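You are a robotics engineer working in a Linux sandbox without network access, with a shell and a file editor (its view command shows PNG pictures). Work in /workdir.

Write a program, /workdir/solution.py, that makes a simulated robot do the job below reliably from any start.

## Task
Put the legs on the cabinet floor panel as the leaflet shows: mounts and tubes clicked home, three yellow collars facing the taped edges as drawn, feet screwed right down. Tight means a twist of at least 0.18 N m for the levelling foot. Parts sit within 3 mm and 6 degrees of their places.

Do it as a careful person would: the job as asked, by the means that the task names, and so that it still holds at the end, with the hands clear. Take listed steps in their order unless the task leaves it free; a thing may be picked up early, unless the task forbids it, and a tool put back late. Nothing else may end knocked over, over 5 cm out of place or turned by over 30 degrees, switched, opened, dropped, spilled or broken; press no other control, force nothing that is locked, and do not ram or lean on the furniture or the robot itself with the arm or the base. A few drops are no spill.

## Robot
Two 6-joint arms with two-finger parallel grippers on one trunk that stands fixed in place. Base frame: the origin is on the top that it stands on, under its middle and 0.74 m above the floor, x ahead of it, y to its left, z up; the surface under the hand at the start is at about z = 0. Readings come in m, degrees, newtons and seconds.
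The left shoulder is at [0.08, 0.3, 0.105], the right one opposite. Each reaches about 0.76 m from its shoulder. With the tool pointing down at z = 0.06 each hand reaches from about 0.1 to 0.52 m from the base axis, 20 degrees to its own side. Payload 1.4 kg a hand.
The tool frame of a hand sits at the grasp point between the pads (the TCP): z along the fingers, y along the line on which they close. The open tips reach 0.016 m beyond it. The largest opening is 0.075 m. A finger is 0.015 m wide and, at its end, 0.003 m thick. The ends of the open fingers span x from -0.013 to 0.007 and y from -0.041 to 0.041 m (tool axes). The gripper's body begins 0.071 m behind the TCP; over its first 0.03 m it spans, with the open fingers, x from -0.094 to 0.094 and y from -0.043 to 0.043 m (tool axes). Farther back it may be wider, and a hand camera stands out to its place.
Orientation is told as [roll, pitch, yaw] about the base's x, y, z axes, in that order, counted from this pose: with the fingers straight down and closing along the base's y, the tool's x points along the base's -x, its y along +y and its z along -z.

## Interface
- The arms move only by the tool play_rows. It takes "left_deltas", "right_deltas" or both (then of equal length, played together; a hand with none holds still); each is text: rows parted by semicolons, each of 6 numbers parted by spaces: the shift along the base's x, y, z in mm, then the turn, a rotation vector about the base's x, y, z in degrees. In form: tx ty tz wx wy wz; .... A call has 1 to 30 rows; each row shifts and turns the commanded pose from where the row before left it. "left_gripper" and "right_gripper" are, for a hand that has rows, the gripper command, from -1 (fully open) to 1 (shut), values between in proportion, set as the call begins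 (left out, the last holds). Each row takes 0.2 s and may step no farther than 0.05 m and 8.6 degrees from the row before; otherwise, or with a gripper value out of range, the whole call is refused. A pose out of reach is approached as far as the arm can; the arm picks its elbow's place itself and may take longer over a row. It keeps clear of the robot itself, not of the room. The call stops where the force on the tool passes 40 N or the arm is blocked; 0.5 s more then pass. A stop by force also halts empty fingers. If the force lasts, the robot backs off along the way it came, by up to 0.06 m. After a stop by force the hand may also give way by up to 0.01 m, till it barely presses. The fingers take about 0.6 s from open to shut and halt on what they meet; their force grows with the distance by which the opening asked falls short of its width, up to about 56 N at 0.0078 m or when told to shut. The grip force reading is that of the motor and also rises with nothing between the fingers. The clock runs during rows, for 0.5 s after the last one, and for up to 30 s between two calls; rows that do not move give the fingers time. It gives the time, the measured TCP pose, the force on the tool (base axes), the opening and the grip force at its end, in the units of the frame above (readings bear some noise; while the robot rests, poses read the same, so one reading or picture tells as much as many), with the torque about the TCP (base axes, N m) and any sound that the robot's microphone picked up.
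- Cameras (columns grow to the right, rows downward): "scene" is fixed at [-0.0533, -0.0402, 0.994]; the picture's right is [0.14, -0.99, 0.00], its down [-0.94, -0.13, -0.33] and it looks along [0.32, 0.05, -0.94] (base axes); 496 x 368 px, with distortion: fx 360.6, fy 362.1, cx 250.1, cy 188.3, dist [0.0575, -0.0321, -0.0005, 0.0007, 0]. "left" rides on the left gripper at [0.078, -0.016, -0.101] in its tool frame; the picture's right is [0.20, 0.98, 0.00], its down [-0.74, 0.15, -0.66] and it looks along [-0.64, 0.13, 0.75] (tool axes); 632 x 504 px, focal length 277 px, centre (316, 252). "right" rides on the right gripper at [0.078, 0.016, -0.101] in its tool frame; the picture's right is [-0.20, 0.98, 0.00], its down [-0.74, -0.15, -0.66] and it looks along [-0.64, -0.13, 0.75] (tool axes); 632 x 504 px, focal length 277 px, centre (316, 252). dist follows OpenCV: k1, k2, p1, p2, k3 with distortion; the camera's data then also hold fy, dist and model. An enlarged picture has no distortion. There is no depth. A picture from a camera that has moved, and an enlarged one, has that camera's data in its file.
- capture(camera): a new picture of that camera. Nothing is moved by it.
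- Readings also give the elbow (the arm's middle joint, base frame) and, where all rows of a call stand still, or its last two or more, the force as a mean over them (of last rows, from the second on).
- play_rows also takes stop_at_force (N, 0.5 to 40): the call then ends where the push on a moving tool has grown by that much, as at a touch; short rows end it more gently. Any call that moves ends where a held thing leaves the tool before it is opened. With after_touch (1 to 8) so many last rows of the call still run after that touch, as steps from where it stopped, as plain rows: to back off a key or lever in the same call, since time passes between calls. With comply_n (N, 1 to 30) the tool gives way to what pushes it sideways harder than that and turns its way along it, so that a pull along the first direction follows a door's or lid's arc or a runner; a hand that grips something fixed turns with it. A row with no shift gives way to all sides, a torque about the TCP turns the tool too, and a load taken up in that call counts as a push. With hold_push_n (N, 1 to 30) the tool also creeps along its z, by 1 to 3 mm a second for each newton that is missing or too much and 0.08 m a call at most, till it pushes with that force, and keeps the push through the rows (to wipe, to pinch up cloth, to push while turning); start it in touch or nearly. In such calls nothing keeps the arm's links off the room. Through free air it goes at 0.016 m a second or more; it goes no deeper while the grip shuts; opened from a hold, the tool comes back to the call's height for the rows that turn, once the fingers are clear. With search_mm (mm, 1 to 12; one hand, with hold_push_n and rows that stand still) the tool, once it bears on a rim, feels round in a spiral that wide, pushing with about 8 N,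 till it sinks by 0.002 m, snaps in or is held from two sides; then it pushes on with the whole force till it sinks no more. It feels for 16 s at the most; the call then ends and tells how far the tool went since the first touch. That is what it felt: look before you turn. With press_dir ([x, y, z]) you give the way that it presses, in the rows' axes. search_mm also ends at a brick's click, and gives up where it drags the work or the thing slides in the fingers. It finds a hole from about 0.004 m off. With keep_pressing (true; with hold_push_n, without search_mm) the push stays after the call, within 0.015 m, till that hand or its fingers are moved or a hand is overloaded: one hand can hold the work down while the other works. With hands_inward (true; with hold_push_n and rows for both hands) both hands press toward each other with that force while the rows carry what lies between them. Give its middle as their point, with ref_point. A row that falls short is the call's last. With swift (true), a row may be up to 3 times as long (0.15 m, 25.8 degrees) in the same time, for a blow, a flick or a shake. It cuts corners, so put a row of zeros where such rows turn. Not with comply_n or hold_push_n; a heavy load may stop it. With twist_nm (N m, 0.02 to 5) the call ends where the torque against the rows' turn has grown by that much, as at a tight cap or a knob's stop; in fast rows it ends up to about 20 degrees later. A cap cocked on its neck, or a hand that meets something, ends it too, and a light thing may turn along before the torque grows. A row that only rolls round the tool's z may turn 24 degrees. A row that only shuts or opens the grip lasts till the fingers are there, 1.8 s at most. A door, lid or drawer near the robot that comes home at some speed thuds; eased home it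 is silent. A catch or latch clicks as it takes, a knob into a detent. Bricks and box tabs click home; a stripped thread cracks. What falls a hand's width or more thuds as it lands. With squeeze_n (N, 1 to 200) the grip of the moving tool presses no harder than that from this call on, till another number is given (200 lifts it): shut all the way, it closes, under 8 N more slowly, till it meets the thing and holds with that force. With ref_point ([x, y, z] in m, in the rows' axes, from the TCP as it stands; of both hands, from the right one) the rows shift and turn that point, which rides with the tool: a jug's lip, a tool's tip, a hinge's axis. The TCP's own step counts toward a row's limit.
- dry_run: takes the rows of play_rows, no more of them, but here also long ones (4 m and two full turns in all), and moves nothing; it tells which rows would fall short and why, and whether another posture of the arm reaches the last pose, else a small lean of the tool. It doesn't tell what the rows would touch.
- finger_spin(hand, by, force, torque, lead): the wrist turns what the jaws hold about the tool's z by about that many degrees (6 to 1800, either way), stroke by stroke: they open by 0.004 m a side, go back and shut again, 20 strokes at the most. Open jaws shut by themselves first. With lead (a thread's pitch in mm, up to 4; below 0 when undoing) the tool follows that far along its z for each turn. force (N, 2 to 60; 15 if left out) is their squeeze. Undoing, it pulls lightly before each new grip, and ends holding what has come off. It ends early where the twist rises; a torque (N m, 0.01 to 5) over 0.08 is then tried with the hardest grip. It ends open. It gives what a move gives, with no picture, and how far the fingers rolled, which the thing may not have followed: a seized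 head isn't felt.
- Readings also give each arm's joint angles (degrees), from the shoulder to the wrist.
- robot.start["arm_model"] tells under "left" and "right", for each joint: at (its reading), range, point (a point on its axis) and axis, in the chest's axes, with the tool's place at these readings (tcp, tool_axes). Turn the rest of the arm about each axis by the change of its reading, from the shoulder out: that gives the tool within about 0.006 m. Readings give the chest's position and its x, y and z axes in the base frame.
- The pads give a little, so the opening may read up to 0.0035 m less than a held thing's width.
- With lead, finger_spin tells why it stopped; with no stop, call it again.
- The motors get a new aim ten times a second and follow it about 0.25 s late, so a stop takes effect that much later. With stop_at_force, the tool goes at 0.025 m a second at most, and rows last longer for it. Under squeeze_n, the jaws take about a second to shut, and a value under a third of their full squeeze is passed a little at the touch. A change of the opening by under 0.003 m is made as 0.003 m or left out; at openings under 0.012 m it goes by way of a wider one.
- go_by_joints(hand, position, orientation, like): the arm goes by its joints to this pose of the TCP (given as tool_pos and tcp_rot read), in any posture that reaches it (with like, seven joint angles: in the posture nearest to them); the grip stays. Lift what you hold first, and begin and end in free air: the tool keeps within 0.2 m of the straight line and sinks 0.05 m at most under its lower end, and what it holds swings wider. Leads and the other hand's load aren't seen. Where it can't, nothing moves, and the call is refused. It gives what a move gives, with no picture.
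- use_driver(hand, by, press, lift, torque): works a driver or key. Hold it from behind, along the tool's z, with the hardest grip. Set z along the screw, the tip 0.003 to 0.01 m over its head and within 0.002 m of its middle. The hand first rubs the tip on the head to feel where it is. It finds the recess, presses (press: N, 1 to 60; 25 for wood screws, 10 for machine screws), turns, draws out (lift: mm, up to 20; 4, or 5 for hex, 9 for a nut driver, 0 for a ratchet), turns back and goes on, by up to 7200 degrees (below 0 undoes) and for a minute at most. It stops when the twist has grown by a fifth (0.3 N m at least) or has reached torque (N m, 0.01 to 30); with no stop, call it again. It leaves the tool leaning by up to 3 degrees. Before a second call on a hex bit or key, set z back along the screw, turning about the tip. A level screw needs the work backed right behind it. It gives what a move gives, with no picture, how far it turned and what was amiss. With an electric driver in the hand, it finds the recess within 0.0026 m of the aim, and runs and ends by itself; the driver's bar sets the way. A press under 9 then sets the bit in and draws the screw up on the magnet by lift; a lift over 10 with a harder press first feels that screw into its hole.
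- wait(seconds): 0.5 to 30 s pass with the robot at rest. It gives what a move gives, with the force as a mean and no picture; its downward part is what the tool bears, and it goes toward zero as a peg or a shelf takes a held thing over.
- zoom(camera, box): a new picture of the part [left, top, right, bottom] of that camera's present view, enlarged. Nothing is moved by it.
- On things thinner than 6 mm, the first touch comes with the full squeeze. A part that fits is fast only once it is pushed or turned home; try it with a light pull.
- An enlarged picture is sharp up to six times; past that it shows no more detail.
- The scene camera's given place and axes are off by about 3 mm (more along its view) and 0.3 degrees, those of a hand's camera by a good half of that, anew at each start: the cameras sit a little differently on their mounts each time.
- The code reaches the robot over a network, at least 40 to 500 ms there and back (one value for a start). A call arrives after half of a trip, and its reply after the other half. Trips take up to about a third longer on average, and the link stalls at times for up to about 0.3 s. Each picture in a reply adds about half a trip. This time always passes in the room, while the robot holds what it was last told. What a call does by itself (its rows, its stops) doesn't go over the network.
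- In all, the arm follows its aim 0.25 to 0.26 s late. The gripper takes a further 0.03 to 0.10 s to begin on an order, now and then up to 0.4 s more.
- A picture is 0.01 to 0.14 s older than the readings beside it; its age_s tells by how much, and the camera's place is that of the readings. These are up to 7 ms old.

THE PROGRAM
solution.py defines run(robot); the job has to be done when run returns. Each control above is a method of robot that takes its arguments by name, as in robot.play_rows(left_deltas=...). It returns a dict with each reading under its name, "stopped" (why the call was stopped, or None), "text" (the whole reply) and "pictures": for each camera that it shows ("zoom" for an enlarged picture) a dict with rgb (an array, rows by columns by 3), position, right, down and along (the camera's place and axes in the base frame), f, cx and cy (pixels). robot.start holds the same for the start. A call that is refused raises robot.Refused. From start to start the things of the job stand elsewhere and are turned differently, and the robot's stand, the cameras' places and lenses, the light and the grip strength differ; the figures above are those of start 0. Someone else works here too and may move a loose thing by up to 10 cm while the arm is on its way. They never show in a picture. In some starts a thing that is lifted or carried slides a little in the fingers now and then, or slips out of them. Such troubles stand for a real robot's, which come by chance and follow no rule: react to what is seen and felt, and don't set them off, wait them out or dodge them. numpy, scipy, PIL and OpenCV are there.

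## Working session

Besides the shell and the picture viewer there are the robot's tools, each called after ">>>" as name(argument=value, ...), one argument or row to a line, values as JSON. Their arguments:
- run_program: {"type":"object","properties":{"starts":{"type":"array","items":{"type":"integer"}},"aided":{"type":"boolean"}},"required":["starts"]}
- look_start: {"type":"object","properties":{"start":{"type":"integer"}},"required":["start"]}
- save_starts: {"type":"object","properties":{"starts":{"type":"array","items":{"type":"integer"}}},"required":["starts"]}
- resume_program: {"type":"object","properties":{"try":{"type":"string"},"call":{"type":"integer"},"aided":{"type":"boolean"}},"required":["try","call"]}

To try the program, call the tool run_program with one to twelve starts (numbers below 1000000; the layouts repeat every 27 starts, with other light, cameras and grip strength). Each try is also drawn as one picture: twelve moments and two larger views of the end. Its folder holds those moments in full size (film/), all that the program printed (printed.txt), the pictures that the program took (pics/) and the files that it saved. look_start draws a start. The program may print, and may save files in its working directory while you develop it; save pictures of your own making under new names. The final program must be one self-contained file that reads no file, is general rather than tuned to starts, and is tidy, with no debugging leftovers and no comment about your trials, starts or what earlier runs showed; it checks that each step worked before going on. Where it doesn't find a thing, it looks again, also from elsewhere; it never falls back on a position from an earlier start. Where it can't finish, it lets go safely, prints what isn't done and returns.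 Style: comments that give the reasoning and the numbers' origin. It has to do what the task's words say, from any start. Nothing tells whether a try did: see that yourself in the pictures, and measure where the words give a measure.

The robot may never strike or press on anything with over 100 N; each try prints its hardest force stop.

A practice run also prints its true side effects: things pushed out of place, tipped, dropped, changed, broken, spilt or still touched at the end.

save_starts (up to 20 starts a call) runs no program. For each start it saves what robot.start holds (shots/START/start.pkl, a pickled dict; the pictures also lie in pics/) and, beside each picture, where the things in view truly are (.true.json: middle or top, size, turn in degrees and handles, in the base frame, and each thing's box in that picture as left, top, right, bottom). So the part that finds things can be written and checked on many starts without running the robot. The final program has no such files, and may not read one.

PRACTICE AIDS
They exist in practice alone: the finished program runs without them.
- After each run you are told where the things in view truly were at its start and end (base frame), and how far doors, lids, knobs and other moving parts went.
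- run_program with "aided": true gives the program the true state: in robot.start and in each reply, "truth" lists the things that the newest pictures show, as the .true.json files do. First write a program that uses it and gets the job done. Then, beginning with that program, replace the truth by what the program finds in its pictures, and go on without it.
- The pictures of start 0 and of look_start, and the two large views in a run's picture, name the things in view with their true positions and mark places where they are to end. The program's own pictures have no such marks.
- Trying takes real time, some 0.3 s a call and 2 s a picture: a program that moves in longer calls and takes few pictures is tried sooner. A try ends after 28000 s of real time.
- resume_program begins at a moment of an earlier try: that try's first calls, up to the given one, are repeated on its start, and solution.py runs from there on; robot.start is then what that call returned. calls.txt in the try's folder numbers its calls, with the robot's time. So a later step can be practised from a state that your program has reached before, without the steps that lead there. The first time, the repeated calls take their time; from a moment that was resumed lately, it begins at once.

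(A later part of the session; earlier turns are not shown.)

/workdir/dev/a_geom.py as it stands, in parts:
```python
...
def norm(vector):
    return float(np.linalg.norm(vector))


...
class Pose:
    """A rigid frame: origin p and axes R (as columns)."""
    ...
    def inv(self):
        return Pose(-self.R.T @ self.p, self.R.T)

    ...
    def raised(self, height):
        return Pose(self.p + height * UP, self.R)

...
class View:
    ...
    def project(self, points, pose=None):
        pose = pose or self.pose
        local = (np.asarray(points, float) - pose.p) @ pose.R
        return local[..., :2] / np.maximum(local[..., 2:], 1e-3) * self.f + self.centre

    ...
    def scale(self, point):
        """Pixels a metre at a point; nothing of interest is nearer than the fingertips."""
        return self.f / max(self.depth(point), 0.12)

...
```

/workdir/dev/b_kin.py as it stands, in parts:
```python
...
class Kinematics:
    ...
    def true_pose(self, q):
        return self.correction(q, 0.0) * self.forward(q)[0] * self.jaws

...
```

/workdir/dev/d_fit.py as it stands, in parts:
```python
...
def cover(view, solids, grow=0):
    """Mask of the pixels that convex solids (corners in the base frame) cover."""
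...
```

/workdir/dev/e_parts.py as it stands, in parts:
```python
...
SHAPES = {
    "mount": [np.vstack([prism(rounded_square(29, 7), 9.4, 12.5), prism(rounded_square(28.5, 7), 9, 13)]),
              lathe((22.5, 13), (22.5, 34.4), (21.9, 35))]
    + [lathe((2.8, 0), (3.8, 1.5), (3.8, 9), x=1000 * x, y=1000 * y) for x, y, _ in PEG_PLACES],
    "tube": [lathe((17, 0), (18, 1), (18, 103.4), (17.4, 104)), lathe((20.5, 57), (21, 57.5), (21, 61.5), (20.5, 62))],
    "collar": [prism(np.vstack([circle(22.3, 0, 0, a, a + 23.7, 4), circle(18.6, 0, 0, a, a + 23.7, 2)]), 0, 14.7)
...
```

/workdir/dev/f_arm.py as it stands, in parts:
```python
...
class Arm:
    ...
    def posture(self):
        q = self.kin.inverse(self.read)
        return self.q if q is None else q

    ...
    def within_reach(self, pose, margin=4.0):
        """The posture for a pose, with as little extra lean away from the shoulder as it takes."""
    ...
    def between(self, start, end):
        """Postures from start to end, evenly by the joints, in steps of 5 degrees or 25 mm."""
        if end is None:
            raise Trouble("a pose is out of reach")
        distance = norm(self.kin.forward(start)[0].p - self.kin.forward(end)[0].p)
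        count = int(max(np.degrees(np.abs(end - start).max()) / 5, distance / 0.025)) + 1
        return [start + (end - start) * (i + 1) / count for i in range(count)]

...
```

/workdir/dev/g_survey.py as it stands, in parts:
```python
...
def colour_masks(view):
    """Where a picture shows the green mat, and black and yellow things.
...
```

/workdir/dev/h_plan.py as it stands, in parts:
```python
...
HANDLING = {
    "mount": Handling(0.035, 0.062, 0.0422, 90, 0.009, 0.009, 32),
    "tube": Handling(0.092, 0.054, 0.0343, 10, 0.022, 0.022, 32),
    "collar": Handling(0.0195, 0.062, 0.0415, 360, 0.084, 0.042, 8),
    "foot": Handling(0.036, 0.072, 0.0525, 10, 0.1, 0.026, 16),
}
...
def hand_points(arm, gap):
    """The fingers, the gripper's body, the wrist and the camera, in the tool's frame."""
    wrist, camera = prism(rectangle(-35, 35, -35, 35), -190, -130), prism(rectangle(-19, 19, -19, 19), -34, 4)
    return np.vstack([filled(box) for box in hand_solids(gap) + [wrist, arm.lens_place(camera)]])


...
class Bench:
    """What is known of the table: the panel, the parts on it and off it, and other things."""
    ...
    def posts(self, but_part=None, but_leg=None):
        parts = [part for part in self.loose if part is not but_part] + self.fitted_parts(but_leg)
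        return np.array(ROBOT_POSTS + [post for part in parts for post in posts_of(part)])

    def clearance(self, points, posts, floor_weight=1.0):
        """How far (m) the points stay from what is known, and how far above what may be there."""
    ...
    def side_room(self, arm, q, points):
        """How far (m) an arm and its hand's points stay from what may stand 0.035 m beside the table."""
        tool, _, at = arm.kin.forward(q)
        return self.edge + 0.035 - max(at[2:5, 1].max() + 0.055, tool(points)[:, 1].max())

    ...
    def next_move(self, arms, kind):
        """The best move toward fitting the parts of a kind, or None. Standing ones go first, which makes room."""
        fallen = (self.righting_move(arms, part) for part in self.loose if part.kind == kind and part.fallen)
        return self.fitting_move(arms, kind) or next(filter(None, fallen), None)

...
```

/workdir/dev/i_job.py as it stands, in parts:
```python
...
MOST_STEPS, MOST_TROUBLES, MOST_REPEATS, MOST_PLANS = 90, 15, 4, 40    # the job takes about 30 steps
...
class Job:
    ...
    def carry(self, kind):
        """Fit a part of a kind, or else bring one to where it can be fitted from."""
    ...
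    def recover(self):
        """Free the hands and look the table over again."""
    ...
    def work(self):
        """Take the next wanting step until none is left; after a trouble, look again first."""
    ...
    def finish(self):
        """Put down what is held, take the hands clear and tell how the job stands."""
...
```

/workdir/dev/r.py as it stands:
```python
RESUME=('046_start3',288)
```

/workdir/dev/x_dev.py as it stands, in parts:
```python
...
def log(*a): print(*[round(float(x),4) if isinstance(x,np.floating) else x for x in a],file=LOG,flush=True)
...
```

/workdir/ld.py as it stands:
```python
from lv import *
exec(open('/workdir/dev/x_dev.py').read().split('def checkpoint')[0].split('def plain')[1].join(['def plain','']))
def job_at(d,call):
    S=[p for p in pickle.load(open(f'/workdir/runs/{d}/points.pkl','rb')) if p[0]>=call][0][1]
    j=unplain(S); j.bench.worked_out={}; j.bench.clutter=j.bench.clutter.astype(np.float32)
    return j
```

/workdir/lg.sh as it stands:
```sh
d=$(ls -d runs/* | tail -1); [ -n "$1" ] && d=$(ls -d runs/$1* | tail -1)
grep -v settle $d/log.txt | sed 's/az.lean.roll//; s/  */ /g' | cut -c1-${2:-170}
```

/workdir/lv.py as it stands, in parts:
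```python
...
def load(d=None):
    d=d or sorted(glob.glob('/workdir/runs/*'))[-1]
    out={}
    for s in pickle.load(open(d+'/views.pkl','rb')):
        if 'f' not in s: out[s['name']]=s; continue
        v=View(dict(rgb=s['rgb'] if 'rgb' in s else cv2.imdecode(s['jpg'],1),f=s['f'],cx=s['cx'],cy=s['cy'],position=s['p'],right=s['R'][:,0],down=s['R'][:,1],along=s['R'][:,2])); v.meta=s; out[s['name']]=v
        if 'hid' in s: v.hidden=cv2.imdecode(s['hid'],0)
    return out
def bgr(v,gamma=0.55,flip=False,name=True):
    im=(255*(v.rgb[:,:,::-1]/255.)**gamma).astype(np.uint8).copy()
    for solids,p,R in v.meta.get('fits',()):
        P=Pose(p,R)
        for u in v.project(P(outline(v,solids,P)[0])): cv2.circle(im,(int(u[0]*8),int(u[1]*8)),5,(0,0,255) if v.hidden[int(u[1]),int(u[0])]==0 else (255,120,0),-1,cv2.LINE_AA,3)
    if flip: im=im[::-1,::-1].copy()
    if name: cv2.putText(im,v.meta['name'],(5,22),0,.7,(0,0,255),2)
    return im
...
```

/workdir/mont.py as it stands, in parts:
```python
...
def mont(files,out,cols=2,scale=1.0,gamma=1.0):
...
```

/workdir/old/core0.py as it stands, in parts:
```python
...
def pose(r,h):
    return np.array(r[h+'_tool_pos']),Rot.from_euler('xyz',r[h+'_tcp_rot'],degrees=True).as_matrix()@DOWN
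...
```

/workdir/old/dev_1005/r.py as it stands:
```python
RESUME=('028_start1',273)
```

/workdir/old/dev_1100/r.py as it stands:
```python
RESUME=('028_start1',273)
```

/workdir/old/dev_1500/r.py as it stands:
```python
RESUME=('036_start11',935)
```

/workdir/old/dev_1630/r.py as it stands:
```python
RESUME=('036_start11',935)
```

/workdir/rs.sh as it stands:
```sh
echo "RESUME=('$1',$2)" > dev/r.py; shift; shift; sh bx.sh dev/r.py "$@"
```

>>> resume_program(
  try="046_start3",
  call=288,
  aided=true,
)

```text
start 3: the program ran to its end; ended at 828 s after 262 calls; force stops 0; side effects: none; picture: runs/050_start3/film.png
truly, at the start (base frame, m): cabinet floor panel middle [0.35, 0.036, 0.009], turned -88.0 degrees; plinth collar middle [0.412, 0.243, 0.012], turned -76.0 degrees; plinth collar middle [0.437, 0.351, 0.012], turned -120.0 degrees; plinth collar middle [0.492, 0.231, 0.012], turned 3.0 degrees; leg mount middle [0.123, 0.195, 0.018], turned -97.0 degrees; leg tube middle [0.383, -0.159, 0.052], turned -81.0 degrees; levelling foot middle [0.122, -0.12, 0.021], turned -70.0 degrees; leg mount middle [0.21, 0.281, 0.018], turned -106.0 degrees; leg tube middle [0.393, -0.256, 0.052], turned -94.0 degrees; levelling foot middle [0.206, -0.229, 0.021], turned -105.0 degrees; leg mount middle [0.311, 0.243, 0.018], turned -82.0 degrees; leg tube middle [0.469, -0.145, 0.052], turned -106.0 degrees; levelling foot middle [0.306, -0.164, 0.021], turned -90.0 degrees; leg mount middle [0.319, 0.326, 0.018], turned -83.0 degrees; leg tube middle [0.497, -0.229, 0.052], turned -75.0 degrees; levelling foot middle [0.305, -0.257, 0.021], turned -87.0 degrees
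truly, at the end (base frame, m): cabinet floor panel middle [0.351, 0.036, 0.009], turned -88.0 degrees; plinth collar middle [0.412, 0.243, 0.012], turned -76.0 degrees; plinth collar middle [0.437, 0.351, 0.012], turned -120.0 degrees; plinth collar middle [0.492, 0.231, 0.012], turned 3.0 degrees; leg mount middle [0.26, 0.125, 0.027], turned -88.0 degrees; leg tube middle [0.26, 0.125, 0.074], turned -19.0 degrees; levelling foot middle [0.122, -0.12, 0.021], turned -70.0 degrees; leg mount middle [0.443, -0.052, 0.027], turned -178.0 degrees; leg tube middle [0.267, -0.059, 0.074], turned -47.0 degrees; levelling foot middle [0.206, -0.229, 0.021], turned -105.0 degrees; leg mount middle [0.436, 0.131, 0.027], turned -88.0 degrees; leg tube middle [0.443, -0.052, 0.074], turned -92.0 degrees; levelling foot middle [0.306, -0.164, 0.021], turned -90.0 degrees; leg mount middle [0.267, -0.059, 0.027], turned -177.0 degrees; leg tube middle [0.436, 0.131, 0.074], turned 102.0 degrees; levelling foot middle [0.305, -0.257, 0.021], turned -87.0 degrees
Looking again: there is no clear way.
Done: four legs are clicked home, with their collars and tight feet.
```

```bash
cd /workdir; sh lg.sh 050 220 | grep -v "rival\|true" | tail -70
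```

```text
 panel again [351.91 34.89 18. ] 2.0 1.0
survey 9 9 0.408 [('c', 420, 245, 0), ('c', 494, 237, 0), ('c', 444, 347, 0), ('t', 384, -160, -1), ('f', 207, -230, -1), ('f', 306, -259, -1), ('f', 122, -121, -1), ('f', 307, -165, -1), ('t', 498, -219, 19, (87, 0), 87
@ 321 cpu 13 real 54
MOVE tube 3 right 0.9 [ 384.14 -159.99 -0.92] lean 20 t 449.8 plans 0 (0, 0) goal [260.72 123.73 22. ] 0
 loose 0.97 0.2 [-0.56 -0.06 0.34] 1.5
 grip 0.0347 [-0.8 -1.1 0.7] [-0.24 0.12 0.7 ]
 held 0.95 0.15 [-0.32 0.51 -0.6 ] [-0.19 -0.24 0.38] y 0.02
 panel 1.0 0.76 [-0.13 0.42 -0.6 ] 0.04
 aim (0, 0) [ 0.36 0.42 25.58]
 sunk 29 [-0.91 0.17 2.2 ] [1.8 2.5 3.4]
 press 8 [0.5 0.1 8.6] 112.6 6
 press 16 [-2. -4.9 13.7] 111.2 6
 press 24 [-0.8 -1.4 21.1] 108.2 6
 press 29 [ 0.9 1. 26.8] 103.3 6
 ! 358 heard : snap
 press 32 [ 1. 0.4 28.5] 101.7 7
 home -0.7 [ 4.2 6.9 12.1] 7
@ 360 cpu 17 real 120
MOVE tube None right 5.3 [ 497.72 -218.59 18.92] lean 99 t 507.4 plans 0 (87, 0) goal [154.74 -72.57 17.96] 87
 loose 0.95 0.27 [ 1.12 1.13 -1.3 ] 0.9
 grip 0.0347 [1.5 1.2 1.7] [0.2 0.59 1.4 ]
 held 0.93 0.15 [ 0.21 0.09 -1.67] [-0.21 -0.03 0.07] y 0.19
survey 8 8 0.408 [('c', 420, 245, 1), ('c', 494, 237, 0), ('c', 446, 346, -1), ('f', 207, -230, 0), ('f', 306, -259, -1), ('f', 122, -121, -1), ('f', 306, -165, 0), ('t', 162, -75, 17, (87, 0), 79)]
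@ 408 cpu 71 real 264
MOVE tube None left 2.7 [161.62 -74.7 17.12] lean 36 t 590.4 plans 0 (87, 0) goal [215.09 220.57 0. ] 0
 loose 0.86 0.17 [-0.39 -1.35 -0.07] -0.4
 grip 0.0357 [ 0.4 -0.1 0.7] [-0.55 0.55 0.44]
TROUBLE there is no clear way
@ 420 cpu 76 real 289
 panel again [351.93 34.9 18. ] 2.0 0.99
 held 0.94 0.14 [-1.82 -0.22 -1.1 ] [ 0.19 -1.61 0.42] y 0.17
survey 8 8 0.408 [('c', 420, 245, 0), ('c', 494, 237, 0), ('c', 446, 346, -1), ('f', 206, -230, -1), ('f', 306, -258, -1), ('f', 122, -121, -1), ('f', 307, -164, -1), ('t', 354, -61, 36, (87, 0), 84)]
MOVE tube None left 2.7 [354.12 -60.65 35.97] lean 36 t 676.6 plans 0 (87, 0) goal [275.29 222.32 0. ] 0
 loose 0.84 0.19 [ 0.68 -1.22 -0.97] 0.1
 grip 0.036 [ 0.2 -0.3 0.7] [-0.08 -0.15 1.14]
 held 0.97 0.15 [-1.49 0.57 -1.9 ] [-0.04 -0.63 -1.01] y -0.39
survey 8 8 0.408 [('c', 420, 245, 1), ('c', 494, 237, -1), ('c', 446, 347, 0), ('f', 206, -230, -1), ('f', 306, -259, -1), ('f', 122, -121, 0), ('f', 307, -165, -1), ('t', 276, 219, -1)]
@ 512 cpu 100 real 454
MOVE tube 1 left 0.5 [276.07 218.87 -0.54] lean 15 t 761.8 plans 0 (0, 0) goal [436.64 129.94 22. ] 0
 loose 0.81 0.23 [0.68 0.72 0.03] 3.9
 grip 0.0341 [-0.8 -0.8 -0.6] [-0.49 0.98 0.68]
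 held 0.98 0.13 [-0.17 0.54 -1.26] [-0.45 -0.38 -0.19] y -0.08
 panel 1.0 0.91 [-0.35 0.48 -0.12] -0.15
 aim (0, 0) [ 0.68 -0.43 24.83]
 sunk 29 [0.79 0.06 1.15] [ 2.4 -1.5 3.7]
 press 8 [-2.3 -0.1 7.4] 112.6 7
 press 16 [ 0. -0.7 18.5] 111.8 7
 ! 544 heard : snap
 press 22 [-4.1 0.2 20.1] 110.3 8
 home -0.6 [ 0.6 -1.4 8.1] 8
@ 546 cpu 102 real 506
end 550 cpu 102 real 511
```

```bash
cd /workdir; cat > t30.py <<'E'
from ld import *
j=job_at('050_start3',408); b=j.bench
m=b.next_move(j.arms,'tube'); 
j2=job_at('050_start3',420); arm=j2.arms[0]; b=j2.bench; part=min(b.loose,key=lambda p:norm(p.pose.p-arm.part.pose.p))
goal=(m.goal*arm.hold.inv()).raised(.025)
points=np.vstack([hand_points(arm,arm.gap),arm.hold(np.vstack(SHAPES['tube'])[::3])]); posts=b.posts(part)
print(np.degrees(arm.q),np.degrees(arm.within_reach(goal,1.)),1000*goal.p)
def column(pose,start):
    P=[start]
    for above in np.arange(.02,.3-pose.p[2],.02):
        q=arm.within_reach(pose.raised(above))
        if q is None: break
        P.append(q)
    return P
up,down=column(arm.pose,arm.posture()),column(goal,arm.within_reach(goal,1.)); print(len(up),len(down))
for level in np.arange(.03,.3,.04):
    rise, fall = (postures[:max(round((level - pose.p[2]) / 0.02), 0) + 1] for postures, pose in ((up, arm.pose), (down, goal)))
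    ac=arm.between(rise[-1],fall[-1]); print(round(level,2),np.degrees(rise[-1]),np.array([b.clearance(arm.kin.true_pose(q)(points),posts)[0] for q in ac])[::3]*1000,min(b.side_room(arm,q,points) for q in rise+ac+fall))
E
python3 t30.py
```

```text
[ 62.8  -3.3 145.1  -6.7  66.6 -31.9] [ -9.42   7.41 126.21  74.53  64.69  44.9 ] [217.79 225.23  67.44]
14 7
0.03 [ 62.8   -3.26 145.06  -6.69  66.59 -31.95] [-11.29 -33.89 -42.27 -36.28 -17.6   12.75] 0.04335143014574955
0.07 [ 62.74  -9.27 139.42   4.97  66.52 -32.04] [ 13.57 -16.1  -30.35 -19.93  -1.67  24.96] 0.04335143014574955
0.11 [ 62.56 -13.06 132.59  15.64  66.39 -32.17] [ 31.75 -11.65 -20.19 -11.42  21.74  46.63] 0.04025237557022776
0.15 [ 62.39 -14.96 124.71  25.47  66.27 -32.31] [ 37.8    8.17 -16.12 -14.15  24.03  56.05] 0.018752550976660953
0.19 [ 62.21 -15.27 115.82  34.72  66.14 -32.44] [ 37.88  24.27   4.73 -10.04  10.82  30.78] -0.007924531036747617
0.23 [ 62.03 -14.19 105.85  43.67  66.01 -32.57] [63.08 44.35 22.58  4.33 13.82 33.15] -0.007924531036747617
0.27 [ 61.86 -11.8   94.57  52.63  65.88 -32.71] [99.48 64.51 38.81 23.14 18.32 33.76] -0.007924531036747617
```

```bash
cd /workdir; cat > dev/e15.py <<'E'

SKIP=set(); Bench.fitting_move=lambda *a:None; MOST_STEPS=14
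def carry_or_skip(job,kind):
    try: job.carry(kind)
    except Trouble as t:
        if 'within reach' in str(t): SKIP.add(kind); log('SKIP',kind)
        else: raise
Job.wanting=lambda job:[('fallen',carry_or_skip,(job,k)) for k in HANDLING if k not in SKIP and any(p.kind==k and p.fallen for p in job.bench.loose)]
def resumed(job):
    job.recover(); job.work(); job.finish()
    for t in job.link.robot.zoom(camera='scene',box=[0,0,496,368])['truth']:
        if t['tilt']: log('T',t)
E
sh rs.sh 047_start3 218 dev/e15.py
```

```text
(no output)
```

>>> resume_program(
  try="047_start3",
  call=218,
  aided=true,
)

```text
start 3: the program ran to its end; ended at 791 s after 276 calls; force stops 0; side effects: none; picture: runs/051_start3/film.png
truly, at the start (base frame, m): cabinet floor panel middle [0.35, 0.036, 0.009], turned -88.0 degrees; plinth collar middle [0.412, 0.243, 0.012], turned -76.0 degrees; plinth collar middle [0.437, 0.351, 0.012], turned -120.0 degrees; plinth collar middle [0.492, 0.231, 0.012], turned 3.0 degrees; leg mount middle [0.123, 0.195, 0.018], turned -97.0 degrees; leg tube middle [0.383, -0.159, 0.052], turned -81.0 degrees; levelling foot middle [0.122, -0.12, 0.021], turned -70.0 degrees; leg mount middle [0.21, 0.281, 0.018], turned -106.0 degrees; leg tube middle [0.393, -0.256, 0.052], turned -94.0 degrees; levelling foot middle [0.206, -0.229, 0.021], turned -105.0 degrees; leg mount middle [0.311, 0.243, 0.018], turned -82.0 degrees; leg tube middle [0.469, -0.145, 0.052], turned -106.0 degrees; levelling foot middle [0.306, -0.164, 0.021], turned -90.0 degrees; leg mount middle [0.319, 0.326, 0.018], turned -83.0 degrees; leg tube middle [0.497, -0.229, 0.052], turned -75.0 degrees; levelling foot middle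 [0.305, -0.257, 0.021], turned -87.0 degrees
truly, at the end (base frame, m): cabinet floor panel middle [0.35, 0.036, 0.009], turned -88.0 degrees; plinth collar middle [0.416, 0.246, 0.012], turned -73.0 degrees; plinth collar middle [0.159, 0.081, 0.012], turned -151.0 degrees; plinth collar middle [0.484, 0.233, 0.012], turned 29.0 degrees; leg mount middle [0.123, 0.195, 0.018], turned -97.0 degrees; leg tube middle [0.398, 0.031, 0.07], turned -100.0 degrees; levelling foot middle [0.184, -0.058, 0.021], turned -61.0 degrees; leg mount middle [0.19, 0.273, 0.018], turned -112.0 degrees; leg tube middle [0.393, -0.256, 0.052], turned -94.0 degrees; levelling foot middle [0.208, -0.228, 0.021], turned -105.0 degrees; leg mount middle [0.356, 0.13, 0.036], turned -30.0 degrees; leg tube middle [0.482, -0.175, 0.052], turned -91.0 degrees; levelling foot middle [0.304, -0.166, 0.021], turned -91.0 degrees; leg mount middle [0.301, 0.325, 0.018], turned -73.0 degrees; leg tube middle [0.497, -0.228, 0.052], turned -75.0 degrees; levelling foot middle [0.305, -0.257, 0.021], turned -87.0 degrees
Done: four legs are clicked home, with their collars and tight feet.
```

```bash
cd /workdir; cat > lf.sh <<'E'
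sh lg.sh $1 900 | grep -v "rival\|true\|^@" | sed -E "s/\('[a-z]', -?[0-9]+, -?[0-9]+, -?[0-9]+\),? ?//g" | cut -c1-${2:-200}
E
sh lf.sh 051; sh rs.sh 047_start5 213 dev/e15.py
```

```text
 panel again [351.75 34.95 18. ] 2.0 0.98
survey 15 15 0.408 [('m', 260, 279, 31, (106, 0), -118), ('c', 462, 351, 34, (90, 180), 109), ('t', 410, -169, 15, (87, 0), 51)]
MOVE mount None left 7.4 [260.27 279.42 30.81] lean 72 t 337.4 plans 0 (106, 0) goal [353.95 123.59 28.78] 35
 loose 1.0 0.16 [0.57 0.5 0.81] 0.6
 grip 0.057 [ 2.9 -1. 1.8] [-0.54 0.74 -0.25]
 held 0.99 0.14 [-0.16 0.42 -1.6 ] [ 0.1 -0.76 -0.06] y 0.42
 kept collar [462.12 350.69 34.14]
 kept tube [ 410.23 -169.41 15.31]
survey 15 15 0.408 [('c', 462, 351, 34, (90, 180), 109), ('t', 410, -169, 15, (87, 0), 51), ]
MOVE tube None right 5.8 [ 410.23 -169.41 15.31] lean 81 t 438.4 plans 0 (87, 0) goal [108.18 78.22 17.96] 87
 loose 0.93 0.25 [ 0.45 -0.58 -0.29] 0.1
 grip 0.0347 [-0.5 -0.7 0.3] [ 0.22 -0.27 -0.76]
 held 0.91 0.2 [-0. 0.57 -1.35] [-1.48 0.41 0.01] y 0.17
 kept collar [462.12 350.69 34.14]
survey 15 15 0.408 [('c', 462, 351, 34, (90, 180), 109), ('t', 107, 82, 18, (87, 0), 0)]
MOVE tube None left 2.0 [107.23 81.56 17.84] lean 72 t 519.4 plans 0 (87, 0) goal [391.73 36.36 18. ] 0
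 loose 0.87 0.3 [-0.66 -0.83 -0.84] -0.0
 grip 0.0344 [ 0.1 0. -0.7] [ 0.26 -0.55 1.25]
 held 0.83 0.21 [ 0.08 -0.33 -0.72] [-0.77 0.84 -0.61] y 0.19
 kept collar [462.12 350.69 34.14]
survey 15 15 0.408 [('c', 462, 351, 34, (90, 180), 109), ]
MOVE collar None left 5.6 [462.12 350.69 34.14] lean 108 t 603.4 plans 0 (90, 180) goal [284.29 230.08 31.1 ] 90
 loose 0.74 0.25 [ 0.3 0.74 -1.4 ] -24.6
 grip 0.0425 [-0.2 0.1 -0.1] [ 0.08 -0.45 1.54]
 held 0.87 0.14 [-0.79 0.62 0.24] [ 0.81 -1.07 0.34] y 0.65
survey 15 15 0.408 [('c', 289, 227, 32, (90, 180), -140)]
MOVE collar None left 1.4 [289.05 227.38 31.9 ] lean 36 t 684.6 plans 0 (90, 180) goal [162.64 73.83 13.14] 25
 loose 0.86 0.29 [0.34 0.02 0.26] 3.7
 grip 0.0415 [-0.4 0.4 -0.2] [ 0.27 -0.33 0.24]
 held 0.75 0.26 [ 1.03 0.41 -0.65] [-0.17 -1.77 -0.65] y 0.25
survey 15 15 0.408 []
end 494 cpu 134 real 768
```

>>> resume_program(
  try="047_start5",
  call=213,
  aided=true,
)

```text
start 5: the program ran to its end; ended at 1154 s after 434 calls; force stops 0; side effects: none; picture: runs/052_start5/film.png
truly, at the start (base frame, m): cabinet floor panel middle [0.328, 0.134, 0.009], turned -87.0 degrees; plinth collar middle [0.396, 0.338, 0.012], turned -83.0 degrees; plinth collar middle [0.404, 0.451, 0.012], turned -116.0 degrees; plinth collar middle [0.486, 0.338, 0.012], turned -31.0 degrees; leg mount middle [0.179, 0.347, 0.018], turned -104.0 degrees; leg tube middle [0.389, -0.049, 0.052], turned -94.0 degrees; levelling foot middle [0.13, -0.02, 0.021], turned -111.0 degrees; leg mount middle [0.229, 0.444, 0.018], turned -99.0 degrees; leg tube middle [0.389, -0.128, 0.052], turned -87.0 degrees; levelling foot middle [0.209, -0.168, 0.021], turned -94.0 degrees; leg mount middle [0.287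, 0.355, 0.018], turned -100.0 degrees; leg tube middle [0.459, -0.062, 0.052], turned -90.0 degrees; levelling foot middle [0.291, -0.055, 0.021], turned -86.0 degrees; leg mount middle [0.321, 0.448, 0.018], turned -88.0 degrees; leg tube middle [0.454, -0.126, 0.052], turned -102.0 degrees; levelling foot middle [0.288, -0.137, 0.021], turned -83.0 degrees
truly, at the end (base frame, m): cabinet floor panel middle [0.328, 0.134, 0.009], turned -87.0 degrees; plinth collar middle [0.397, 0.343, 0.012], turned -83.0 degrees; plinth collar middle [0.142, 0.082, 0.012], turned 163.0 degrees; plinth collar middle [0.503, 0.348, 0.012], turned -26.0 degrees; leg mount middle [0.18, 0.35, 0.018], turned -104.0 degrees; leg tube middle [0.455, -0.032, 0.021], turned -71.0 degrees; levelling foot middle [0.13, -0.019, 0.021], turned -111.0 degrees; leg mount middle [0.216, 0.434, 0.018], turned -98.0 degrees; leg tube middle [0.138, 0.172, 0.052], turned 29.0 degrees; levelling foot middle [0.254, 0.127, 0.039], turned 99.0 degrees; leg mount middle [0.285, 0.356, 0.018], turned -100.0 degrees; leg tube middle [0.462, -0.067, 0.052], turned -90.0 degrees; levelling foot middle [0.291, -0.055, 0.021], turned -86.0 degrees; leg mount middle [0.321, 0.448, 0.018], turned -88.0 degrees; leg tube middle [0.454, -0.126, 0.052], turned -102.0 degrees; levelling foot middle [0.297, -0.154, 0.02], turned -101.0 degrees
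Looking again: a collar isn't where it was.
Looking again: a collar isn't where it was.
Looking again: a collar isn't where it was.
Looking again: a collar isn't where it was.
Looking again: a collar isn't where it was.
Not done: fallen.
```

```bash
cd /workdir; sh lf.sh 052 260
```

```text
 panel again [331.66 130.25 18. ] 3.1 1.0
 kept tube [460.57 -62.91 0.83]
survey 14 15 0.508 [('c', 509, 356, 15, (191, 180), 63), ('f', 208, -166, 8, (61, 0), 50), ('f', 291, -139, 9, (61, 0), -61), ('c', 428, 460, 19, (90, 86), -142), ('t', 387, -120, 18, (87, 0), 90)]
survey 14 15 0.508 [('f', 208, -166, 8, (61, 0), 50), ('f', 291, -140, 9, (61, 0), -61), ('t', 388, -120, 16, (87, 0), 91), ('c', 428, 461, 20, (90, 86), -142)]
MOVE tube None left 5.1 [ 387.93 -119.54 16.3 ] lean 63 t 439.5 plans 0 (87, 0) goal [375.76 16.99 35.96] 87
 loose 0.56 0.27 [ 0.75 -3.9 -1.5 ] 1.0
 grip 0.0353 [ 1.4 -1.5 -0.3] [ 0.28 -0.4 3.3 ]
 held 0.92 0.15 [ 0.68 0.25 -2.88] [-0.59 -3.42 1. ] y 1.31
 kept tube [465.16 -67.7 -0.37]
 kept foot [ 207.99 -166.24 7.68]
 kept foot [ 291.45 -139.64 9.19]
 kept collar [428.06 460.86 20.06]
survey 15 15 0.508 [('f', 208, -166, 8, (61, 0), 50), ('f', 291, -140, 9, (61, 0), -61), ('c', 428, 461, 20, (90, 86), -142), ('t', 375, 17, 36, (87, 0), 140), ('t', 407, -48, 21, (87, 0), 16)]
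MOVE tube None left 1.7 [374.98 17.42 35.63] lean 36 t 550.9 plans 0 (87, 0) goal [139.23 169.91 0. ] 0
 loose 0.99 0.17 [ 2.73 1.21 -0.12] 0.5
 grip 0.0347 [-0.6 -0.8 2.2] [ 0.14 0.14 -0.2 ]
 held 0.95 0.15 [-0.63 0.46 -1.17] [ 0.34 -0.6 -0.55] y 0.37
 kept tube [465.16 -67.7 -0.37]
 kept foot [ 207.99 -166.24 7.68]
 kept foot [ 291.45 -139.64 9.19]
 kept collar [428.06 460.86 20.06]
survey 15 15 0.508 [('f', 208, -166, 8, (61, 0), 50), ('f', 291, -140, 9, (61, 0), -61), ('c', 428, 461, 20, (90, 86), -142), ('t', 407, -49, 20, (87, 0), 17)]
SKIP tube
MOVE collar None left 13.1 [428.06 460.86 20.06] lean 54 t 639.0 plans 0 (90, 86) goal [149.4 68.32 9.42] 25
 loose 0.8 0.32 [-2.26 0.27 2.78] -3.0
 grip 0.0462 [-1.4 -1.1 0.2] [-0.78 -0.18 0.1 ]
 held 0.76 0.26 [-0.33 -0.96 1.18] [ 2.76 3.13 -2.28] y -7.68
 kept tube [465.16 -67.7 -0.37]
 kept foot [ 207.99 -166.24 7.68]
 kept foot [ 291.45 -139.64 9.19]
survey 15 15 0.508 [('f', 208, -166, 8, (61, 0), 50), ('f', 291, -140, 9, (61, 0), -61), ('t', 407, -49, 21, (87, 0), 17)]
MOVE foot None left 3.8 [ 207.99 -166.24 7.68] lean 45 t 737.3 plans 0 (61, 0) goal [251.77 125.93 18. ] 0
 loose 0.81 0.17 [ 0.58 -5.76 -0.77] 3.6
 grip 0.0526 [-0.3 0.7 0.2] [ 0.41 -0.3 1.39]
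 held 0.62 0.13 [ 0.59 0.84 -2.1 ] [-4.07 2.41 4.08] y 0.79
 kept tube [465.16 -67.7 -0.37]
 kept foot [ 291.45 -139.64 9.19]
survey 15 15 0.508 [('f', 291, -140, 9, (61, 0), -61), ('t', 406, -48, 21, (87, 0), 16)]
MOVE foot None right 4.2 [ 291.45 -139.64 9.19] lean 45 t 843.7 plans 0 (61, 0) goal [371.6 132.41 18. ] 0
 loose 0.86 0.17 [ 1.11 -1.37 0.04] -0.3
TROUBLE a collar isn't where it was
 panel again [331.59 130.55 18. ] 3.1 1.0
 kept tube [465.16 -67.7 -0.37]
 kept foot [ 292.56 -141.01 9.23]
survey 15 15 0.508 [('f', 293, -141, 9, (61, 0), -61), ('t', 407, -48, 21, (87, 0), 16)]
MOVE foot None right 4.4 [ 292.56 -141.01 9.23] lean 45 t 912.9 plans 0 (61, 0) goal [371.53 132.74 18. ] 0
 loose 0.86 0.17 [-0.51 -0.03 -0.07] 0.6
TROUBLE a collar isn't where it was
 panel again [331.59 130.55 18. ] 3.1 1.0
 kept tube [465.16 -67.7 -0.37]
 kept foot [ 292.05 -141.04 9.16]
survey 15 15 0.508 [('f', 292, -141, 9, (61, 0), -60), ('t', 408, -49, 20, (87, 0), 17)]
MOVE foot None right 4.6 [ 292.05 -141.04 9.16] lean 45 t 981.9 plans 0 (61, 0) goal [371.53 132.75 18. ] 0
 loose 0.8 0.17 [-1.85 -0.66 0.13] 4.0
TROUBLE a collar isn't where it was
 panel again [331.59 130.56 18. ] 3.1 1.0
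 kept tube [465.16 -67.7 -0.37]
 kept foot [ 290.19 -141.7 9.29]
survey 15 15 0.508 [('f', 290, -142, 9, (61, 0), -56), ('t', 406, -48, 22, (87, 0), 16)]
MOVE foot None right 4.5 [ 290.19 -141.7 9.29] lean 45 t 1053.3 plans 0 (61, 0) goal [371.53 132.75 18. ] 0
 loose 0.81 0.17 [0.78 0.58 0.1 ] -2.4
TROUBLE a collar isn't where it was
 panel again [331.6 130.56 18. ] 3.1 1.0
 kept tube [465.16 -67.7 -0.37]
 kept foot [ 290.97 -141.11 9.39]
survey 15 15 0.508 [('f', 291, -141, 9, (61, 0), -59), ('t', 407, -48, 21, (87, 0), 16)]
MOVE foot None right 4.5 [ 290.97 -141.11 9.39] lean 45 t 1124.8 plans 0 (61, 0) goal [371.54 132.75 18. ] 0
 loose 0.82 0.17 [-0.22 0.3 0.1 ] -0.8
TROUBLE a collar isn't where it was
T {'name': 'leg tube', 'centre': [0.455, -0.032, 0.021], 'size': [0.042, 0.042, 0.104], 'yaw': -71.0, 'tilt': 87, 'foot_top_z': [-0.011, 0.052]}
T {'name': 'levelling foot', 'centre': [0.297, -0.154, 0.02], 'size': [0.054, 0.054, 0.041], 'yaw': -101.0, 'tilt': 61, 'foot_top_z': [-0.02, 0.061]}
end 647 cpu 214 real 1032
```

```bash
cd /workdir; grep "^survey" runs/052_start5/log.txt | tail -2 | cut -c1-400; python3 - <<'E'
from ld import *
V=load('runs/052_start5'); ims=[]
for n,v in V.items():
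    if 'gone' in n:
        s,p,R=v.meta['fits'][0]; u=v.project(p); im=bgr(v,name=False); r=int(.06*v.scale(p)); print(n,1000*p,Pose(p,R).yaw)
        ims.append(cv2.resize(cv2.getRectSubPix(im,(2*r,2*r),(float(u[0]),float(u[1]))),(300,300)))
mont(ims,'v/a.png',5,1.0)
E
```

```text
survey 15 15 0.508 [('c', 407, 341, 0), ('c', 510, 354, 0), ('t', 140, 168, -1), ('f', 256, 124, 16), ('m', 287, 354, 0), ('t', 457, -127, -1), ('f', 132, -24, 0), ('m', 324, 447, -4), ('m', 181, 347, -1), ('m', 217, 432, -1), ('f', 293, -57, 0), ('t', 465, -68, 0), ('f', 290, -142, 9, (61, 0), -56), ('c', 143, 71, 0), ('t', 406, -48, 22, (87, 0), 16)]
survey 15 15 0.508 [('c', 408, 341, -1), ('c', 509, 354, 2), ('t', 140, 168, -1), ('f', 256, 124, 16), ('t', 457, -127, 0), ('m', 287, 354, 0), ('f', 132, -24, 1), ('m', 324, 446, -3), ('m', 181, 347, 0), ('m', 217, 432, 0), ('f', 293, -57, 0), ('t', 465, -68, 0), ('f', 291, -141, 9, (61, 0), -59), ('c', 143, 71, 0), ('t', 407, -48, 21, (87, 0), 16)]
484gone [142.06  71.08   1.04] -106.97167732069667
523gone [142.97  70.85   0.88] -106.732283320728
563gone [142.68  70.82   1.19] -106.92886504112323
603gone [142.81  70.81   0.44] -107.1205447649582
642gone [143.14  70.56   0.15] -107.0520894102028
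```

View /workdir/v/a.png

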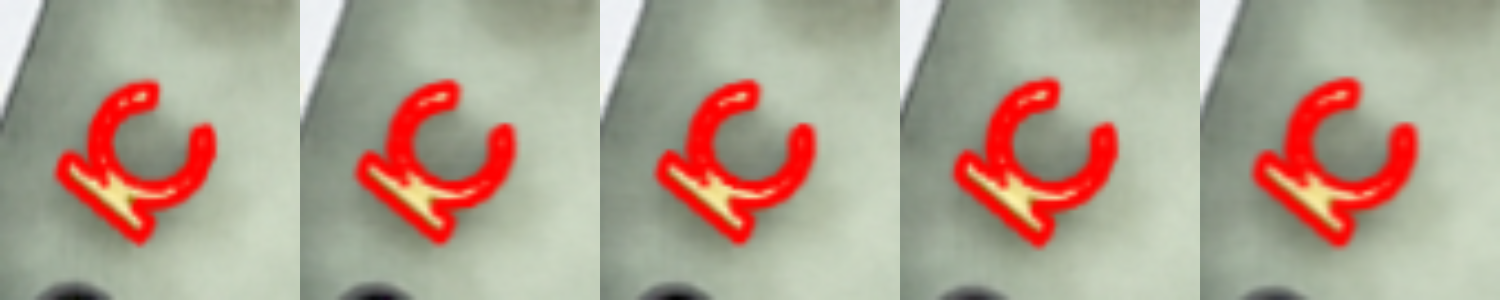

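```bash
cd /workdir; cat > t31.py <<'E'
from ld import *
for d in sorted(glob.glob('runs/046_*'))+['runs/052_start5','runs/047_start2']:
    V=load(d); out=[]
    for grp,sel in (('scene',lambda v:v.size[0]<600 and v.pose.p[2]>.9),('left',lambda v:v.pose.p[2]<.9 and v.pose.p[1]>0),('right',lambda v:v.pose.p[2]<.9 and v.pose.p[1]<=0)):
        A=[]
        for n,v in [(n,v) for n,v in V.items() if 'survey' in n and isinstance(v,View) and (sel(v) if grp!='scene' else v.pose.p[2]>.9)][:8]:
            r,g,b=np.log(cv2.GaussianBlur(v.rgb.astype(np.float32),(0,0),1.2)+6).transpose(2,0,1)
            m=cv2.erode(colour_masks(v)['mat'].astype(np.uint8),np.ones((15,15)))>0
            A.append(np.c_[(r-b)[m],(g-r)[m]][::20])
        A=np.vstack(A); out.append(f"{grp} r-b {np.percentile(A[:,0],50):.2f} {np.percentile(A[:,0],99.5):.2f} g-r {np.percentile(A[:,1],.5):.2f} {np.percentile(A[:,1],50):.2f}")
    print(d[5:],' | '.join(out))
V=load('runs/052_start5'); v=V['484gone']; s,p,R=v.meta['fits'][0]; m=cover(v,[Pose(p,R)(x) for x in s])>0
r,g,b=np.log(cv2.GaussianBlur(v.rgb.astype(np.float32),(0,0),1.2)+6).transpose(2,0,1)
print(np.percentile((r-b)[m],[5,25,50,75]),np.percentile((g-r)[m],[25,50,75,95]))
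E
python3 t31.py
```

```text
046_start10 scene r-b 0.13 0.28 g-r 0.02 0.10 | left r-b 0.19 0.47 g-r -0.03 0.07 | right r-b 0.08 0.33 g-r 0.02 0.12Traceback (most recent call last):
  File "/workdir/t31.py", line 10, in <module>
    A=np.vstack(A); out.append(f"{grp} r-b {np.percentile(A[:,0],50):.2f} {np.percentile(A[:,0],99.5):.2f} g-r {np.percentile(A[:,1],.5):.2f} {np.percentile(A[:,1],50):.2f}")
    return _nx.concatenate(arrs, 0, dtype=dtype, casting=casting)
           ~~~~~~~~~~~~~~~^^^^^^^^^^^^^^^^^^^^^^^^^^^^^^^^^^^^^^^
ValueError: need at least one array to concatenate
```

```bash
cd /workdir; sed -i 's/^        A=np.vstack(A); out/        if not A: continue\n        A=np.vstack(A); out/' t31.py; python3 t31.py
```

```text
046_start10 scene r-b 0.13 0.28 g-r 0.02 0.10 | left r-b 0.19 0.47 g-r -0.03 0.07 | right r-b 0.08 0.33 g-r 0.02 0.12
046_start11 left r-b 0.12 0.26 g-r 0.08 0.12 | right r-b 0.09 0.19 g-r 0.10 0.13
046_start15 scene r-b 0.12 0.30 g-r 0.08 0.12 | left r-b 0.12 0.36 g-r 0.03 0.09 | right r-b 0.21 0.43 g-r 0.01 0.06
046_start16 scene r-b 0.20 0.30 g-r 0.00 0.04 | left r-b 0.18 0.29 g-r 0.02 0.07 | right r-b 0.15 0.28 g-r 0.03 0.09
046_start17 scene r-b 0.05 0.16 g-r 0.12 0.15 | left r-b 0.11 0.46 g-r 0.05 0.12 | right r-b 0.07 0.27 g-r 0.09 0.14
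046_start18 scene r-b 0.06 0.13 g-r 0.13 0.15 | left r-b 0.03 0.22 g-r 0.12 0.18 | right r-b 0.05 0.18 g-r 0.14 0.18
046_start19 scene r-b 0.11 0.21 g-r 0.09 0.13 | left r-b 0.17 0.37 g-r 0.02 0.10 | right r-b 0.09 0.25 g-r 0.07 0.15
046_start3 scene r-b 0.13 0.24 g-r 0.09 0.12 | left r-b 0.13 0.32 g-r 0.05 0.11 | right r-b 0.16 0.26 g-r 0.06 0.08
046_start4 scene r-b 0.13 0.52 g-r 0.05 0.09 | left r-b 0.08 0.38 g-r 0.07 0.13 | right r-b 0.07 0.19 g-r 0.09 0.12
046_start6 scene r-b 0.11 0.23 g-r 0.11 0.15 | left r-b 0.16 0.39 g-r 0.06 0.12 | right r-b 0.14 0.29 g-r 0.07 0.11
046_start7 scene r-b 0.22 0.44 g-r -0.01 0.10 | left r-b 0.44 0.63 g-r -0.12 -0.02 | right r-b 0.19 0.45 g-r 0.01 0.12
046_start9 scene r-b 0.06 0.24 g-r 0.10 0.17 | left r-b -0.02 0.57 g-r -0.06 0.21 | right r-b -0.03 0.22 g-r 0.16 0.23
052_start5 scene r-b 0.06 0.19 g-r 0.08 0.13 | left r-b 0.02 0.57 g-r -0.06 0.15 | right r-b 0.12 0.25 g-r 0.02 0.09
047_start2 scene r-b 0.08 0.20 g-r 0.11 0.16 | left r-b 0.10 0.54 g-r 0.04 0.14 | right r-b 0.10 0.30 g-r 0.07 0.14
[0.37 0.55 0.64 0.8 ] [-0.11 -0.08 -0.04  0.01]
```

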